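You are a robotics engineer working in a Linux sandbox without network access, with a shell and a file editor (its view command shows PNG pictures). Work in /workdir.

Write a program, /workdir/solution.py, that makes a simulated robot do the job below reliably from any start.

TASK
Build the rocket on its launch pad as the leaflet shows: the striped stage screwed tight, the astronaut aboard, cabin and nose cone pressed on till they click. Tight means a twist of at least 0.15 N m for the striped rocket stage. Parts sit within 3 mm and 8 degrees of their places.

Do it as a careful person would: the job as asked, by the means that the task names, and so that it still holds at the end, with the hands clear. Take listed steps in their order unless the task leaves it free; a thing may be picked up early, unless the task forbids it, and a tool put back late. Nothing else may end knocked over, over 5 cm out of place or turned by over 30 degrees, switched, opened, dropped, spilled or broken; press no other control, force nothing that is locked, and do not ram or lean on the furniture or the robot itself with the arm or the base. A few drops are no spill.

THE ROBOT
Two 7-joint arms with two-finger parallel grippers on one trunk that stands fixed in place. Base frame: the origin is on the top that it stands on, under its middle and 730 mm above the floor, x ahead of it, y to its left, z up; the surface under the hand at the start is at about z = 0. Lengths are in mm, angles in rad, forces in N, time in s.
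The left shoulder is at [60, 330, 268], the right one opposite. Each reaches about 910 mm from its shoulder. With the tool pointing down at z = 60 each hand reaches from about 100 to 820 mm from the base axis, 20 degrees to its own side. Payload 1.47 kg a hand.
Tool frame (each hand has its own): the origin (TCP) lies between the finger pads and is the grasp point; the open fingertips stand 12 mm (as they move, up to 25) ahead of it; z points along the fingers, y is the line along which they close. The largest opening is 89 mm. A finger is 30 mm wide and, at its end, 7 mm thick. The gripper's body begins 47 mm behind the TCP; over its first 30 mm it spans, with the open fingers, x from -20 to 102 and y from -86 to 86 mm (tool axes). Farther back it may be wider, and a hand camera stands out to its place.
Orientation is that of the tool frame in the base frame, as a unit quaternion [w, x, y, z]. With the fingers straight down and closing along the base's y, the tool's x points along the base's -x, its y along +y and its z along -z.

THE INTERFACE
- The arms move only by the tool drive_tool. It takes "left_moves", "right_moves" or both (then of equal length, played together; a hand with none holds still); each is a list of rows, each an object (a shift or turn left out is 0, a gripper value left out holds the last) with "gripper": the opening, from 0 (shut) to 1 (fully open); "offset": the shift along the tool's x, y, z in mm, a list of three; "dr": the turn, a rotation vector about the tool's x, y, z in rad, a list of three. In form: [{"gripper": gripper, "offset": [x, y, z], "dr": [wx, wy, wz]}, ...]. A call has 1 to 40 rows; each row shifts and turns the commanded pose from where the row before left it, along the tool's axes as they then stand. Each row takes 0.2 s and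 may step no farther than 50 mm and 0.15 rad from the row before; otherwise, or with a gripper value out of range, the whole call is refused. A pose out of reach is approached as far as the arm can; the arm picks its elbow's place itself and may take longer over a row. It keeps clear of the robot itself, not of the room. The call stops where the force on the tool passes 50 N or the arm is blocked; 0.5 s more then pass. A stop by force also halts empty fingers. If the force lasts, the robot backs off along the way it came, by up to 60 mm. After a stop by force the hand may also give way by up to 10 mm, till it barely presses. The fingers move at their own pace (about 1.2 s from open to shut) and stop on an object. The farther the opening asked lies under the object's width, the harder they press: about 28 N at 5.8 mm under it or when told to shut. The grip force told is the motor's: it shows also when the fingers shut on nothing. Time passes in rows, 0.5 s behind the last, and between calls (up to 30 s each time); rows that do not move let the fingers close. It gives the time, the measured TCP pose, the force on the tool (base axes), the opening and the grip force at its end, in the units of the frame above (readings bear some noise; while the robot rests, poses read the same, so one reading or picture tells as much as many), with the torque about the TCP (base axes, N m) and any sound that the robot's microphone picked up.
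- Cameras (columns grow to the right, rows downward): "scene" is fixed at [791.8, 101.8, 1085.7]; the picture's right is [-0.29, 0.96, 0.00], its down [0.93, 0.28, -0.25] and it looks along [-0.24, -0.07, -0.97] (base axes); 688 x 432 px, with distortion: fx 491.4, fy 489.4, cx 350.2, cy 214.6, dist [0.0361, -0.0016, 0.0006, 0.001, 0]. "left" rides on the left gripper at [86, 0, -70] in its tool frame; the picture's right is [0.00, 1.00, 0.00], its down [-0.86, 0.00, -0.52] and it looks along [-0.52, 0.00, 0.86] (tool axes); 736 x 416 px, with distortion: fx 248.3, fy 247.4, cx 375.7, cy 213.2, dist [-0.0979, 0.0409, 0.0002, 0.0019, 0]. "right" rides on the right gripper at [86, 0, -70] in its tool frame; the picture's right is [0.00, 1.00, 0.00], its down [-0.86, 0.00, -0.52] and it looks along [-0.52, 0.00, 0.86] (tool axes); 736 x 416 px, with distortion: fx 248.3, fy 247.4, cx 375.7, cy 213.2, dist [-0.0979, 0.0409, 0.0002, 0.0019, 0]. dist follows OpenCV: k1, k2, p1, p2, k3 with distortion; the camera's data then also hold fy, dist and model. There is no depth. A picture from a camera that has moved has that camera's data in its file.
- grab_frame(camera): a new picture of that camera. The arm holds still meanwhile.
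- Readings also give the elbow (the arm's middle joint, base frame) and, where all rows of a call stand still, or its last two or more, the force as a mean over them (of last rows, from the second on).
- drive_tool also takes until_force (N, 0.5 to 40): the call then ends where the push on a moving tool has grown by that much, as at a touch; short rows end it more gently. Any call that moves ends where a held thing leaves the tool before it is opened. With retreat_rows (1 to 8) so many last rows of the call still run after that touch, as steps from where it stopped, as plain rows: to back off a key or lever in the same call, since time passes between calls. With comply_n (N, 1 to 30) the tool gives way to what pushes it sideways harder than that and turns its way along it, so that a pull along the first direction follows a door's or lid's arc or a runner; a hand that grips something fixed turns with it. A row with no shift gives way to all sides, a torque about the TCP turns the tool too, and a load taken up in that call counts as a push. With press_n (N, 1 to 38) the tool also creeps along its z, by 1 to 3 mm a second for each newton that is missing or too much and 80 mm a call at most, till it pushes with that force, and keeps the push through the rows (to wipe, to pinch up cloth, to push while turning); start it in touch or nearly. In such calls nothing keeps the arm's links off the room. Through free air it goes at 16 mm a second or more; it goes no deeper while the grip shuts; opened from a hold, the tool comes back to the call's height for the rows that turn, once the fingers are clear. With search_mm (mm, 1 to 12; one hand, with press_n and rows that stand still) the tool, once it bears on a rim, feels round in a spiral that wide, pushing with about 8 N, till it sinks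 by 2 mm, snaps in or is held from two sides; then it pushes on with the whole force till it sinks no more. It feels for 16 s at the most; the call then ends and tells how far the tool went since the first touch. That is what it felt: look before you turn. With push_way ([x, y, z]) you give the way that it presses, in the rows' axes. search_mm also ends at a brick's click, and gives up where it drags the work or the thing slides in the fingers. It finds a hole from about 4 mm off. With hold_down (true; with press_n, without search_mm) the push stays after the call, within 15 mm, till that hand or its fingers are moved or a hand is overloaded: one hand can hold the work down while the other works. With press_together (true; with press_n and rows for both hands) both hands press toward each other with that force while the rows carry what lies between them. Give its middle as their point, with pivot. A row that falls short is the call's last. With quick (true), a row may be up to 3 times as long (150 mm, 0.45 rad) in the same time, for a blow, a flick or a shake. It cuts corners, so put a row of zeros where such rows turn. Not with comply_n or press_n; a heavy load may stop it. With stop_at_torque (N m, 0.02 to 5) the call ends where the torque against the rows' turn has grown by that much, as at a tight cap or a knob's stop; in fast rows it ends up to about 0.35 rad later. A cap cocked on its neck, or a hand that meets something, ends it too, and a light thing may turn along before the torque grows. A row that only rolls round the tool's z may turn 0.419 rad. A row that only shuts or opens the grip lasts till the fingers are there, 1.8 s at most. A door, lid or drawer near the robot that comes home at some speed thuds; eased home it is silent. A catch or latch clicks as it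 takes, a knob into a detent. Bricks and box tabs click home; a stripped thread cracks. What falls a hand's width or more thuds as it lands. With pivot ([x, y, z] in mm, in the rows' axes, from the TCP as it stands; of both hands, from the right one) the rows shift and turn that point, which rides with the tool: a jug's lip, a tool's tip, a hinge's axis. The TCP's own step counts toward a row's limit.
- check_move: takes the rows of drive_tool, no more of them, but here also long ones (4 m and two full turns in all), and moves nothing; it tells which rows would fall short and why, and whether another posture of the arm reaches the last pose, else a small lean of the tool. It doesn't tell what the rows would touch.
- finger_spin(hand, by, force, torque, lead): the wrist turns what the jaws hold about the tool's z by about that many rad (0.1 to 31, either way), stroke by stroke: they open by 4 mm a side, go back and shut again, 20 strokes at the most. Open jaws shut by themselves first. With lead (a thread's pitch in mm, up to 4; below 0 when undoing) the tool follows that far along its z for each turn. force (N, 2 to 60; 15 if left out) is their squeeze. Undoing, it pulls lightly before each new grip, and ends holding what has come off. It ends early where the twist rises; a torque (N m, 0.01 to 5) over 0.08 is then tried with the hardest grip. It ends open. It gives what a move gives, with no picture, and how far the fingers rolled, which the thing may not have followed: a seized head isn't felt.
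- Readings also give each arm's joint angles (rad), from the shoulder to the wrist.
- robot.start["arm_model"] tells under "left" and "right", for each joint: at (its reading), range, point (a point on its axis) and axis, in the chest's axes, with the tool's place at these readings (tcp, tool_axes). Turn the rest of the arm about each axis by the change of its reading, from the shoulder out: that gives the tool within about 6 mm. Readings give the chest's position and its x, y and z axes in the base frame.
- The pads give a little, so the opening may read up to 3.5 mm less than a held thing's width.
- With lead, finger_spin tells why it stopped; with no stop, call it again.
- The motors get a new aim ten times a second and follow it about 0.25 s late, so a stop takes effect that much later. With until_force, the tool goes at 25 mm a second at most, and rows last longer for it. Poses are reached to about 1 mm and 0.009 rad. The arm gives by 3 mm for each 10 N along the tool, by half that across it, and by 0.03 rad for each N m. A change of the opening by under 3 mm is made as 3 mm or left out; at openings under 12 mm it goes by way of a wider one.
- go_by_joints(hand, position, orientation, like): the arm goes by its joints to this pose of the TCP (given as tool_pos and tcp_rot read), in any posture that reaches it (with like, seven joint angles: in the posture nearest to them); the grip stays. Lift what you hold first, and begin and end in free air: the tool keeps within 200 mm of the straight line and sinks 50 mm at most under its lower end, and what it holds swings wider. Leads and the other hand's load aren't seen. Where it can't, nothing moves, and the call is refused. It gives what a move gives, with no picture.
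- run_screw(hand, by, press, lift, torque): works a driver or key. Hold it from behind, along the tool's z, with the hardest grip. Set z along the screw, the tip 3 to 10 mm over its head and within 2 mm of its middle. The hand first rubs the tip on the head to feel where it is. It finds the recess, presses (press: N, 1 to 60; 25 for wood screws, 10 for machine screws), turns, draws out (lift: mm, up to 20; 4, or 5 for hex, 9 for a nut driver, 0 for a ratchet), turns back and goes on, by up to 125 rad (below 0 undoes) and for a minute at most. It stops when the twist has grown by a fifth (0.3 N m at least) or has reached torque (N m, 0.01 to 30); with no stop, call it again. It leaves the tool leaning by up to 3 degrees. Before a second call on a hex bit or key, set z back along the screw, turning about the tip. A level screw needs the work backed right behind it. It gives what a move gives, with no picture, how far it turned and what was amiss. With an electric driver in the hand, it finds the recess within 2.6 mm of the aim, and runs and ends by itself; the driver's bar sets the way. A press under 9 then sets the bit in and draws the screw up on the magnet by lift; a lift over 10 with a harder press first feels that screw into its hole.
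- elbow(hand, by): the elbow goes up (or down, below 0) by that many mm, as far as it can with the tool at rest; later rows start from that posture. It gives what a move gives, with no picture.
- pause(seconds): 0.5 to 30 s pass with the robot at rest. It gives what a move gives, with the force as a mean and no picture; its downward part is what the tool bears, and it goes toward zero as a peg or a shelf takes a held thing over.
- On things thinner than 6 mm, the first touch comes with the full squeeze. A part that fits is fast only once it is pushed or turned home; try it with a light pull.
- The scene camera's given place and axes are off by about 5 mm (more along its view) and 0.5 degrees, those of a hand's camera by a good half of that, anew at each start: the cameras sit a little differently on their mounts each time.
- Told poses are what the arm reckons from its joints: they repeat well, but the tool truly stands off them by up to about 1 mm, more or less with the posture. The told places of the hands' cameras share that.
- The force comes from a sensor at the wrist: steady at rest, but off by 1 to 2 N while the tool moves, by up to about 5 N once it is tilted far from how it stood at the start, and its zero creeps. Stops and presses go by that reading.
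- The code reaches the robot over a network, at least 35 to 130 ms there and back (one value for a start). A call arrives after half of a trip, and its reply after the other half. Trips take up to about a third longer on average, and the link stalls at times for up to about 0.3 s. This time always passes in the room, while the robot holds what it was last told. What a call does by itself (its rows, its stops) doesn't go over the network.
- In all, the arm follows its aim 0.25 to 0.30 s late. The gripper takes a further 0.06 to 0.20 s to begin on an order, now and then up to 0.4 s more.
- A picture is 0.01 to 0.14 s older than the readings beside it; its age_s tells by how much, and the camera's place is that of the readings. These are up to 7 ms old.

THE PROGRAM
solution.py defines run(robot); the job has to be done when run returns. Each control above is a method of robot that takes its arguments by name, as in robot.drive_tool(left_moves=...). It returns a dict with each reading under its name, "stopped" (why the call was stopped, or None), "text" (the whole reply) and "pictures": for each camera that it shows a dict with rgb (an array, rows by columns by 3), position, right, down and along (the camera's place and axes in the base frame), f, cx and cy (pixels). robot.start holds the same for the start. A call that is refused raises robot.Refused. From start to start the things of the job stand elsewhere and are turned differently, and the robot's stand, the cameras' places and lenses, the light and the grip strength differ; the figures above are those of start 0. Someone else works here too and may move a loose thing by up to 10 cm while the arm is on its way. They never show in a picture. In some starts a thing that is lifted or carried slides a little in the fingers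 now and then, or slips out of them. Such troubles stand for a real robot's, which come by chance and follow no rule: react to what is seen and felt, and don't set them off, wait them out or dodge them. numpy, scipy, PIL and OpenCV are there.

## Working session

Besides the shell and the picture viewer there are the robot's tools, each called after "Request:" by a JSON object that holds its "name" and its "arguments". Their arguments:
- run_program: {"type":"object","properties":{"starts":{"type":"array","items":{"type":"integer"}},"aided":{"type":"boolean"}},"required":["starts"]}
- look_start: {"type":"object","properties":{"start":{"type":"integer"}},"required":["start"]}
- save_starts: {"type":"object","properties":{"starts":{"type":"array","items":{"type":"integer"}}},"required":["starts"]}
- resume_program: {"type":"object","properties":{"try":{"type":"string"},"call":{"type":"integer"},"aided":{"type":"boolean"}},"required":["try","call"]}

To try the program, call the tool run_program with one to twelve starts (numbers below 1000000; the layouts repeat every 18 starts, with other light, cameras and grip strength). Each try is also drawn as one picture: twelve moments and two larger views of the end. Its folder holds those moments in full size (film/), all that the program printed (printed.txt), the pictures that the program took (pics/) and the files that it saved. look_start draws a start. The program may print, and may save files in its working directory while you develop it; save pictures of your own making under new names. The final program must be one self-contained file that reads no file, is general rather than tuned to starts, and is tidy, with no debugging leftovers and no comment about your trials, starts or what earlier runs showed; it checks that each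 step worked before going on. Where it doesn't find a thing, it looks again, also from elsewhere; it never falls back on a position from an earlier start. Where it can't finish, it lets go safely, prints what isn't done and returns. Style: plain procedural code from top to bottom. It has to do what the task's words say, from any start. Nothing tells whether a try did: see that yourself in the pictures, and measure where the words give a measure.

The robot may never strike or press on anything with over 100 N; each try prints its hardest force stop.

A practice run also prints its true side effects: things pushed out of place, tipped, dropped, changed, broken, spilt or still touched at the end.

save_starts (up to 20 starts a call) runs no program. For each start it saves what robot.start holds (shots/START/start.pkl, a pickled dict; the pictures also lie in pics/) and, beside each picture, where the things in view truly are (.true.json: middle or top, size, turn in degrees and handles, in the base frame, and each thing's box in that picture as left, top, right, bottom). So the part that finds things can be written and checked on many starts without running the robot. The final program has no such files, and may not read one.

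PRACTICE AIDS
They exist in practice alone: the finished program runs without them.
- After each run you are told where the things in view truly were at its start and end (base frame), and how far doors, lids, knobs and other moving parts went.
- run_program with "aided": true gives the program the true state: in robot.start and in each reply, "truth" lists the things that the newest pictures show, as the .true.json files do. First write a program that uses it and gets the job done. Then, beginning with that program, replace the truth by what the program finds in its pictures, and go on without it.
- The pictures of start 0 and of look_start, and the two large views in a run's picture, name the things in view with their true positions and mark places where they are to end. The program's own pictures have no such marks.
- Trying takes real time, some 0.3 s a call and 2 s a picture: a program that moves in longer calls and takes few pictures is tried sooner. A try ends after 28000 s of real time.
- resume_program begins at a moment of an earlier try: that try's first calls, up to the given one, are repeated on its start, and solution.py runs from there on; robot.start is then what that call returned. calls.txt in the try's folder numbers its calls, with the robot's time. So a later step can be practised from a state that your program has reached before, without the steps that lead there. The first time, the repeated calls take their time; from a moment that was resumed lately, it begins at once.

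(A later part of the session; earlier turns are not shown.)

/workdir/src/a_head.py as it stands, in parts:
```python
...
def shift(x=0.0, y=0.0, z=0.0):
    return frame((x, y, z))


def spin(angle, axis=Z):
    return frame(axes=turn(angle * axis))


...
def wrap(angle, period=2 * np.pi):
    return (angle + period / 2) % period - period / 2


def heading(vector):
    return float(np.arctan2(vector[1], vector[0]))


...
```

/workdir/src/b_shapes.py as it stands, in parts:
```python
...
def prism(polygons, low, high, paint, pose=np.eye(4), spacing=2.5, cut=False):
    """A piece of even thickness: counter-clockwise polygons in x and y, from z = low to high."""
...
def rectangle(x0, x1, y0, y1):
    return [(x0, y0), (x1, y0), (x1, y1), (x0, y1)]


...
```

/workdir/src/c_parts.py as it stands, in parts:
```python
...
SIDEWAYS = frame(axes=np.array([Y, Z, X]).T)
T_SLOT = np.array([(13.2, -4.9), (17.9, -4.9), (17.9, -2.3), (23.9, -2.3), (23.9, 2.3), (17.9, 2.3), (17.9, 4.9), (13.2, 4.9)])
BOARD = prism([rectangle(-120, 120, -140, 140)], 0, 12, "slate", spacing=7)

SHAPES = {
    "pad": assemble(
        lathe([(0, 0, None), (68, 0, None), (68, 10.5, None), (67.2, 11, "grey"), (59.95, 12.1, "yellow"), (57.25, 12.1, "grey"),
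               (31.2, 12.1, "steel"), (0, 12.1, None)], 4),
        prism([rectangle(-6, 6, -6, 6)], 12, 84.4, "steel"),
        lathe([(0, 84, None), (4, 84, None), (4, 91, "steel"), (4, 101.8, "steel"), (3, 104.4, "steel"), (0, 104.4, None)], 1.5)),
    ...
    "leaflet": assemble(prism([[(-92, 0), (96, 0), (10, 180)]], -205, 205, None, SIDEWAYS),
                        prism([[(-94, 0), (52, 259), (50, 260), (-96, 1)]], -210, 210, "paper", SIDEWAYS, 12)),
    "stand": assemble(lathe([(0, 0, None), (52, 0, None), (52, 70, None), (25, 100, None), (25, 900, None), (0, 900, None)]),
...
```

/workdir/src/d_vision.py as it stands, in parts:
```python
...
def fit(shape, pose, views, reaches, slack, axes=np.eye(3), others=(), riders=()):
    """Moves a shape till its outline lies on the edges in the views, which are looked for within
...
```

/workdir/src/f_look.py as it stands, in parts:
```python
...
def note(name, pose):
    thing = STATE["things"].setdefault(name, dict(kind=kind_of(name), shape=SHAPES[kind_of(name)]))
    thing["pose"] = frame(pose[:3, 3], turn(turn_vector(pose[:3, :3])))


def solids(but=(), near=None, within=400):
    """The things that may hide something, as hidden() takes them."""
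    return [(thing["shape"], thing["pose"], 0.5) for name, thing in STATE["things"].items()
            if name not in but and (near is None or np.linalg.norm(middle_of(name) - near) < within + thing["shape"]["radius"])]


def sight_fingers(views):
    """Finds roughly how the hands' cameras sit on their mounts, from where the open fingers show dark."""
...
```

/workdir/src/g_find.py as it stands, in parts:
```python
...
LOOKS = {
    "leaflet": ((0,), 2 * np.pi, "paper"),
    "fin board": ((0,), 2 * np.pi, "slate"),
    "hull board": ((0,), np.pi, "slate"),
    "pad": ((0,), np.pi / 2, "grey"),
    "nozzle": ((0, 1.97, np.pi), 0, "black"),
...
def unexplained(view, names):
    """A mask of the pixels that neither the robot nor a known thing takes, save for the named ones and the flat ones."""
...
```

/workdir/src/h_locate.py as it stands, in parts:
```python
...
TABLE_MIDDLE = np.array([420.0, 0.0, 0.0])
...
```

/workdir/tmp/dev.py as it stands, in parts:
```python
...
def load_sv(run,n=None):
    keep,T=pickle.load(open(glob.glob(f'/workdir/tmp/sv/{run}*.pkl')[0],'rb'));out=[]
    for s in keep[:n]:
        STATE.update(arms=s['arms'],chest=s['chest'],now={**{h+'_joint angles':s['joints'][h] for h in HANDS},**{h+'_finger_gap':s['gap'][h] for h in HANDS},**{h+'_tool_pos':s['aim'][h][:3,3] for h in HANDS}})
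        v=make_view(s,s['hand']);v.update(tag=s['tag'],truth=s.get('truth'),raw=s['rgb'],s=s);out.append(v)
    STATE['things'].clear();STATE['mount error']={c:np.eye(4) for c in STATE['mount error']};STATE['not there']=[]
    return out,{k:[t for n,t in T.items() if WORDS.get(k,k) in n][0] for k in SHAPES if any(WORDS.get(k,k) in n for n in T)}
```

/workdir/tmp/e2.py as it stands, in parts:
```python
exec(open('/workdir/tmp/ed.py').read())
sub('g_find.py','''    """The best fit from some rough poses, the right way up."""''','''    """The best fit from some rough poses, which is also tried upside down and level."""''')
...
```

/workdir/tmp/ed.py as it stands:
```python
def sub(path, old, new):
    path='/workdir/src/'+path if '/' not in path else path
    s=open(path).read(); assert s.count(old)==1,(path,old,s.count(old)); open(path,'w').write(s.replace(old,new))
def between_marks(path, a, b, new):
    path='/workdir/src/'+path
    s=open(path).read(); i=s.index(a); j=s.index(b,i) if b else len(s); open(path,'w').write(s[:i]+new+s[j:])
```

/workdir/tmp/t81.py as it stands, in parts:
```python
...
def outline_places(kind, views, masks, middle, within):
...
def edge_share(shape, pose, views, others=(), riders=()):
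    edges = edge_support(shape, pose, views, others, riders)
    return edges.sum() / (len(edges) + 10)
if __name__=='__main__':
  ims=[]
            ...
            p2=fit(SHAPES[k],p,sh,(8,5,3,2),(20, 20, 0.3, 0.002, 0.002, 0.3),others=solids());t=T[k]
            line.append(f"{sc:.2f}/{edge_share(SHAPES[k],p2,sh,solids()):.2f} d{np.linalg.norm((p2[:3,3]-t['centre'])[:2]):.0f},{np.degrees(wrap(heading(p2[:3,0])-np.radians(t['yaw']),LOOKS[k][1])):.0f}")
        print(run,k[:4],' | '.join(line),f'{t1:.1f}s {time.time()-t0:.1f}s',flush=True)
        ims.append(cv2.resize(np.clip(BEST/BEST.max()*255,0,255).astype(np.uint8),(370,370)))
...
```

```bash
cd /workdir; export OMP_NUM_THREADS=1; python3 - <<'E'
exec(open('tmp/ed.py').read())
sub('c_parts.py','''                        prism([[(-94, 0), (52, 259), (50, 260), (-96, 1)]], -210, 210, "paper", SIDEWAYS, 12)),''',
'''                        prism([rectangle(-210, 210, -2, 301)], -2, 0, "paper", SHEET, 12),
                        prism([rectangle(*panel) for panel in PANELS], 0, 0.01, "paper", SHEET, 30)),''')
sub('c_parts.py','''BOARD = prism(''','''SHEET = shift(0, -96, 5) @ spin(1.044, X)
PANELS = [(x, x + 101, y, y + 88.4) for x in (-202, -101, 0, 101) for y in (93.7, 182.1)]
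PANELS += [(left, right, 5.3, 93.7) for left, right in ((-202, -101), (-101, 50.5), (50.5, 202))]
BOARD = prism(''')
E
cat > tmp/t84.py <<'E'
src=open('/workdir/tmp/t81.py').read();exec(src[:src.index("if __name__")].replace('> 0.1}','> 0.05}'))
e=SHAPES['leaflet']['edges'];e=e[np.abs(e[:,5])<.1];print(np.unique(4*np.round(e[:,2]/4),return_counts=True),len(SHAPES['leaflet']['edges']))
for run in sys.argv[1:]:
    sh,T=load_sv(run,7);note('stand',np.eye(4));sight_fingers(sh);k='leaflet'
    t0=time.time();masks=[unexplained(v,[k]) for v in sh];c=outline_places(k,sh,masks,TABLE_MIDDLE,680);t1=time.time()-t0;line=[]
    for sc,p in c:
        p2=fit(SHAPES[k],p,sh,(8,5,3,2),(20, 20, 0.3, 0.002, 0.002, 0.3),others=solids());t=T[k]
        line.append(f"{sc:.2f}/{edge_share(SHAPES[k],p2,sh,solids()):.2f} d{np.linalg.norm((p2[:3,3]-t['centre'])[:2]):.0f},{np.degrees(wrap(heading(p2[:3,0])-np.radians(t['yaw']),LOOKS[k][1])):.0f}")
    print(run,k[:4],' | '.join(line),f'{t1:.1f}s {time.time()-t0:.1f}s',flush=True)
E
R=$(ls tmp/sv | sed 's/.pkl//'); python3 tmp/t84.py $(echo "$R" | head -30) > tmp/o1.txt 2>&1 & python3 tmp/t84.py $(echo "$R" | tail -n +31) > tmp/o2.txt 2>&1; wait; cat tmp/o1.txt tmp/o2.txt
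```

```text
(array([  4.,   8.,  84.,  88., 164., 240., 264.]), array([70, 26, 25, 25, 48, 24, 70])) 568
016_start18 leaf 0.24/0.15 d192,177 | 0.24/0.41 d6,-2 | 0.22/0.14 d640,-179 | 0.22/0.24 d40,-2 | 0.22/0.13 d636,-179 | 0.22/0.13 d647,-179 7.7s 9.0s
016_start19 leaf 0.26/0.32 d12,3 | 0.26/0.09 d220,-178 | 0.23/0.10 d283,-175 | 0.23/0.15 d362,174 | 0.23/0.14 d388,173 | 0.23/0.11 d258,-173 6.7s 8.1s
016_start20 leaf 0.27/0.45 d24,-6 | 0.25/0.13 d211,174 | 0.25/0.25 d51,-6 | 0.24/0.16 d209,174 | 0.24/0.15 d225,172 | 0.24/0.13 d242,170 7.8s 9.2s
016_start21 leaf 0.35/0.45 d2,-0 | 0.29/0.26 d69,-0 | 0.26/0.27 d106,-0 | 0.24/0.15 d189,180 | 0.23/0.15 d190,180 | 0.22/0.11 d252,169 7.3s 8.8s
016_start22 leaf 0.27/0.38 d3,1 | 0.24/0.20 d38,1 | 0.24/0.21 d36,1 | 0.23/0.14 d192,-178 | 0.21/0.20 d63,1 | 0.20/0.21 d100,1 7.1s 8.4s
016_start23 leaf 0.23/0.34 d18,4 | 0.23/0.20 d572,-87 | 0.22/0.28 d558,-87 | 0.20/0.10 d206,-175 | 0.19/0.12 d329,-176 | 0.19/0.09 d210,-175 7.6s 8.5s
016_start24 leaf 0.36/0.37 d14,4 | 0.27/0.26 d103,4 | 0.23/0.14 d207,-176 | 0.23/0.16 d206,-176 | 0.18/0.12 d624,-86 | 0.18/0.12 d639,-87 8.2s 9.6s
016_start25 leaf 0.31/0.32 d8,0 | 0.27/0.21 d82,0 | 0.26/0.12 d222,172 | 0.23/0.10 d267,174 | 0.20/0.09 d235,178 | 0.19/0.08 d602,177 7.8s 9.0s
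016_start26 leaf 0.32/0.42 d1,0 | 0.29/0.26 d37,0 | 0.29/0.19 d190,-180 | 0.27/0.17 d203,179 | 0.26/0.25 d67,0 | 0.26/0.16 d220,177 7.5s 8.7s
017_start27 leaf 0.27/0.23 d7,2 | 0.25/0.12 d294,180 | 0.24/0.11 d274,179 | 0.24/0.10 d258,178 | 0.23/0.10 d236,176 | 0.22/0.09 d574,-179 9.0s 10.3s
017_start28 leaf 0.35/0.45 d2,1 | 0.33/0.27 d38,0 | 0.30/0.27 d70,0 | 0.27/0.27 d105,0 | 0.25/0.20 d140,0 | 0.21/0.20 d168,1 7.5s 8.8s
017_start29 leaf 0.35/0.40 d0,0 | 0.26/0.26 d193,-180 | 0.26/0.26 d190,-180 | 0.25/0.15 d326,-174 | 0.24/0.23 d715,-180 | 0.24/0.13 d289,-174 7.3s 8.5s
017_start30 leaf 0.28/0.21 d188,180 | 0.28/0.22 d188,180 | 0.27/0.40 d2,0 | 0.27/0.13 d641,177 | 0.26/0.13 d629,177 | 0.26/0.13 d652,177 7.5s 8.9s
017_start31 leaf 0.30/0.28 d8,2 | 0.24/0.18 d714,-179 | 0.22/0.20 d93,2 | 0.20/0.12 d255,-94 | 0.19/0.18 d158,1 | 0.19/0.07 d244,-174 8.0s 9.3s
017_start32 leaf 0.32/0.37 d19,2 | 0.21/0.12 d294,-91 | 0.21/0.14 d171,-3 | 0.21/0.11 d264,-91 | 0.20/0.09 d328,-90 | 0.20/0.15 d209,-3 8.7s 10.2s
017_start33 leaf 0.29/0.38 d4,-1 | 0.28/0.25 d40,-1 | 0.26/0.24 d67,-1 | 0.21/0.13 d194,179 | 0.20/0.10 d592,180 | 0.20/0.10 d579,179 6.4s 7.6s
017_start34 leaf 0.30/0.35 d2,0 | 0.28/0.20 d34,1 | 0.25/0.21 d67,1 | 0.25/0.19 d69,0 | 0.21/0.11 d192,-180 | 0.18/0.14 d334,172 7.2s 8.6s
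017_start35 leaf 0.29/0.33 d6,-0 | 0.26/0.22 d45,-0 | 0.24/0.22 d70,-0 | 0.22/0.22 d110,-1 | 0.21/0.16 d145,-1 | 0.20/0.16 d172,-4 8.1s 9.3s
018_start19 leaf 0.25/0.09 d207,179 | 0.25/0.33 d6,-1 | 0.24/0.16 d350,172 | 0.23/0.09 d267,-179 | 0.23/0.09 d249,-176 | 0.22/0.42 d599,-97 8.9s 9.9s
018_start21 leaf 0.36/0.44 d2,-0 | 0.29/0.25 d70,-0 | 0.26/0.27 d106,-0 | 0.24/0.11 d248,170 | 0.23/0.09 d199,176 | 0.23/0.10 d321,172 7.7s 9.0s
020_start22 leaf 0.27/0.36 d2,-1 | 0.25/0.21 d39,-0 | 0.24/0.19 d37,-0 | 0.23/0.13 d188,180 | 0.22/0.20 d65,-0 | 0.22/0.13 d189,-179 8.3s 9.6s
020_start23 leaf 0.24/0.34 d2,0 | 0.22/0.21 d553,-91 | 0.21/0.24 d541,-91 | 0.20/0.10 d193,-180 | 0.20/0.09 d287,179 | 0.20/0.08 d314,-180 7.0s 8.0s
022_start24 leaf 0.35/0.37 d7,-0 | 0.28/0.24 d75,-0 | 0.26/0.26 d111,-0 | 0.22/0.15 d191,180 | 0.18/0.11 d624,-91 | 0.17/0.11 d614,-91 6.0s 7.2s
022_start25 leaf 0.31/0.32 d8,0 | 0.27/0.14 d222,172 | 0.27/0.20 d81,0 | 0.25/0.10 d262,174 | 0.22/0.09 d238,178 | 0.20/0.09 d602,177 6.9s 8.2s
023_start42 leaf 0.28/0.36 d2,-0 | 0.23/0.20 d74,-1 | 0.21/0.22 d110,-1 | 0.20/0.09 d197,179 | 0.20/0.10 d601,179 | 0.19/0.11 d369,177 5.7s 7.0s
023_start44 leaf 0.23/0.31 d10,-1 | 0.22/0.11 d660,-174 | 0.22/0.11 d649,-174 | 0.22/0.11 d637,-174 | 0.21/0.12 d694,-173 | 0.21/0.12 d710,-173 6.2s 7.3s
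023_start45 leaf 0.29/0.40 d3,0 | 0.28/0.23 d36,0 | 0.27/0.13 d193,-179 | 0.25/0.21 d67,0 | 0.24/0.09 d219,-179 | 0.23/0.25 d108,0 5.7s 6.9s
023_start47 leaf 0.33/0.39 d4,-0 | 0.32/0.24 d39,-1 | 0.28/0.23 d68,-1 | 0.25/0.24 d107,-0 | 0.24/0.12 d185,179 | 0.22/0.12 d319,175 6.2s 7.5s
024_start26 leaf 0.31/0.40 d1,0 | 0.29/0.26 d37,0 | 0.28/0.17 d188,179 | 0.26/0.24 d67,0 | 0.26/0.14 d219,176 | 0.25/0.13 d256,175 7.5s 8.8s
024_start27 leaf 0.27/0.23 d11,2 | 0.27/0.11 d272,177 | 0.27/0.12 d297,179 | 0.26/0.09 d239,176 | 0.22/0.09 d577,-179 | 0.21/0.09 d604,-180 6.8s 8.0s
(array([  4.,   8.,  84.,  88., 164., 240., 264.]), array([70, 26, 25, 25, 48, 24, 70])) 568
024_start28 leaf 0.35/0.45 d2,1 | 0.33/0.27 d38,0 | 0.30/0.28 d68,-0 | 0.28/0.28 d105,0 | 0.25/0.20 d140,-0 | 0.21/0.13 d191,-180 7.4s 8.7s
024_start29 leaf 0.35/0.41 d1,0 | 0.28/0.26 d66,0 | 0.25/0.27 d190,-180 | 0.25/0.13 d321,174 | 0.24/0.14 d288,-173 | 0.23/0.15 d325,-173 6.5s 7.8s
025_start30 leaf 0.27/0.21 d188,180 | 0.27/0.22 d188,180 | 0.27/0.39 d2,0 | 0.26/0.13 d639,177 | 0.26/0.13 d651,177 | 0.26/0.13 d629,177 7.3s 8.7s
025_start31 leaf 0.31/0.29 d7,1 | 0.28/0.24 d43,1 | 0.25/0.22 d68,0 | 0.23/0.20 d97,1 | 0.23/0.27 d109,-0 | 0.22/0.16 d126,1 7.1s 8.5s
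025_start32 leaf 0.34/0.41 d2,1 | 0.22/0.15 d195,-179 | 0.21/0.11 d279,-92 | 0.20/0.07 d394,96 | 0.19/0.08 d232,174 | 0.18/0.16 d361,91 8.1s 9.4s
025_start33 leaf 0.29/0.38 d2,0 | 0.21/0.13 d189,-180 | 0.20/0.10 d595,180 | 0.19/0.10 d584,180 | 0.19/0.08 d574,177 | 0.19/0.09 d358,180 7.7s 8.9s
025_start34 leaf 0.30/0.29 d1,0 | 0.25/0.21 d67,1 | 0.21/0.11 d192,-180 | 0.18/0.08 d629,-101 | 0.18/0.08 d641,-99 | 0.18/0.09 d654,-100 8.2s 9.4s
025_start35 leaf 0.28/0.35 d6,-0 | 0.26/0.22 d45,-0 | 0.24/0.23 d70,-0 | 0.22/0.22 d110,-1 | 0.21/0.13 d347,-172 | 0.21/0.16 d146,-1 7.3s 8.4s
025_start37 leaf 0.31/0.30 d5,-1 | 0.20/0.10 d194,-178 | 0.20/0.10 d278,-101 | 0.20/0.09 d195,-179 | 0.20/0.08 d674,173 | 0.20/0.09 d652,173 7.0s 8.2s
025_start65 leaf 0.29/0.39 d2,0 | 0.27/0.24 d40,0 | 0.26/0.12 d323,176 | 0.25/0.11 d351,176 | 0.25/0.23 d68,0 | 0.23/0.23 d104,-0 6.8s 8.1s
029_start36 leaf 0.25/0.44 d1,-0 | 0.24/0.22 d555,-89 | 0.24/0.21 d539,-89 | 0.24/0.20 d521,-89 | 0.23/0.15 d192,180 | 0.19/0.09 d487,87 7.8s 8.7s
029_start38 leaf 0.27/0.13 d731,175 | 0.26/0.13 d767,175 | 0.25/0.14 d376,178 | 0.24/0.11 d353,178 | 0.24/0.11 d333,178 | 0.21/0.34 d2,-1 7.3s 9.4s
029_start39 leaf 0.30/0.12 d187,178 | 0.27/0.11 d239,169 | 0.27/0.39 d3,-0 | 0.26/0.10 d254,169 | 0.25/0.10 d275,171 | 0.25/0.13 d210,179 7.6s 9.0s
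029_start40 leaf 0.31/0.40 d1,0 | 0.28/0.23 d42,0 | 0.23/0.23 d106,0 | 0.21/0.13 d189,-180 | 0.21/0.14 d190,-180 | 0.18/0.10 d337,176 6.6s 7.9s
029_start41 leaf 0.28/0.30 d4,0 | 0.28/0.16 d700,-174 | 0.25/0.14 d670,-175 | 0.22/0.19 d105,-1 | 0.21/0.15 d322,-175 | 0.21/0.08 d200,-177 6.9s 8.2s
032_start36 leaf 0.24/0.43 d1,-0 | 0.24/0.21 d557,-89 | 0.24/0.21 d539,-89 | 0.23/0.20 d521,-90 | 0.23/0.15 d192,180 | 0.19/0.21 d67,0 8.9s 9.9s
032_start38 leaf 0.27/0.13 d730,175 | 0.26/0.13 d768,175 | 0.24/0.13 d376,178 | 0.24/0.13 d687,176 | 0.24/0.12 d354,178 | 0.24/0.17 d333,178 7.4s 8.6s
032_start40 leaf 0.31/0.40 d1,0 | 0.28/0.23 d42,0 | 0.23/0.22 d106,0 | 0.21/0.14 d189,-180 | 0.18/0.09 d336,175 | 0.18/0.09 d352,176 7.9s 9.2s
032_start41 leaf 0.28/0.31 d4,0 | 0.28/0.16 d700,-174 | 0.22/0.19 d106,-1 | 0.21/0.15 d321,-175 | 0.21/0.08 d199,-177 | 0.21/0.16 d145,-1 7.9s 9.0s
032_start43 leaf 0.33/0.35 d8,-0 | 0.28/0.23 d74,0 | 0.27/0.15 d197,-178 | 0.26/0.10 d623,180 | 0.25/0.10 d601,180 | 0.25/0.10 d587,-180 8.5s 9.9s
032_start46 leaf 0.34/0.37 d1,1 | 0.28/0.22 d190,-179 | 0.27/0.25 d100,1 | 0.26/0.28 d108,1 | 0.22/0.09 d250,168 | 0.22/0.16 d173,1 6.9s 8.2s
038_start209 leaf 0.31/0.29 d12,-0 | 0.30/0.22 d9,0 | 0.28/0.20 d49,0 | 0.25/0.19 d86,0 | 0.25/0.18 d83,-0 | 0.20/0.08 d522,177 7.9s 9.3s
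038_start210 leaf 0.25/0.22 d20,-1 | 0.23/0.10 d316,-178 | 0.22/0.16 d54,-1 | 0.22/0.10 d351,-177 | 0.21/0.12 d192,-179 | 0.20/0.10 d373,-177 6.8s 8.2s
038_start247 leaf 0.32/0.49 d1,0 | 0.31/0.30 d39,0 | 0.28/0.17 d632,178 | 0.28/0.17 d627,178 | 0.28/0.16 d639,177 | 0.27/0.17 d620,178 6.8s 8.0s
038_start274 leaf 0.34/0.38 d8,0 | 0.31/0.27 d45,0 | 0.26/0.18 d192,-180 | 0.26/0.18 d196,-180 | 0.22/0.11 d321,175 | 0.20/0.11 d302,175 6.7s 7.8s
039_start103 leaf 0.27/0.13 d311,168 | 0.27/0.13 d291,168 | 0.26/0.17 d194,-179 | 0.26/0.30 d4,-1 | 0.26/0.13 d269,168 | 0.26/0.11 d344,168 7.6s 9.0s
039_start229 leaf 0.25/0.28 d13,1 | 0.23/0.18 d47,1 | 0.21/0.17 d74,1 | 0.20/0.13 d192,-180 | 0.19/0.13 d312,146 | 0.18/0.17 d521,174 7.6s 8.6s
039_start232 leaf 0.28/0.27 d6,1 | 0.21/0.12 d187,180 | 0.17/0.06 d515,-93 | 0.17/0.07 d319,174 | 0.17/0.10 d360,178 | 0.16/0.06 d507,-93 7.3s 8.5s
039_start250 leaf 0.26/0.17 d191,-179 | 0.25/0.33 d5,-0 | 0.22/0.19 d74,0 | 0.19/0.07 d343,172 | 0.19/0.27 d520,-93 | 0.19/0.26 d536,-93 6.7s 7.7s
039_start266 leaf 0.25/0.27 d2,0 | 0.23/0.19 d421,-43 | 0.23/0.18 d450,-42 | 0.22/0.19 d383,-43 | 0.22/0.11 d314,-90 | 0.22/0.20 d338,-43 5.6s 6.4s
039_start271 leaf 0.30/0.34 d8,-0 | 0.28/0.28 d40,-0 | 0.26/0.25 d76,-0 | 0.26/0.26 d59,-0 | 0.24/0.28 d109,-0 | 0.22/0.16 d190,180 6.4s 7.5s
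```

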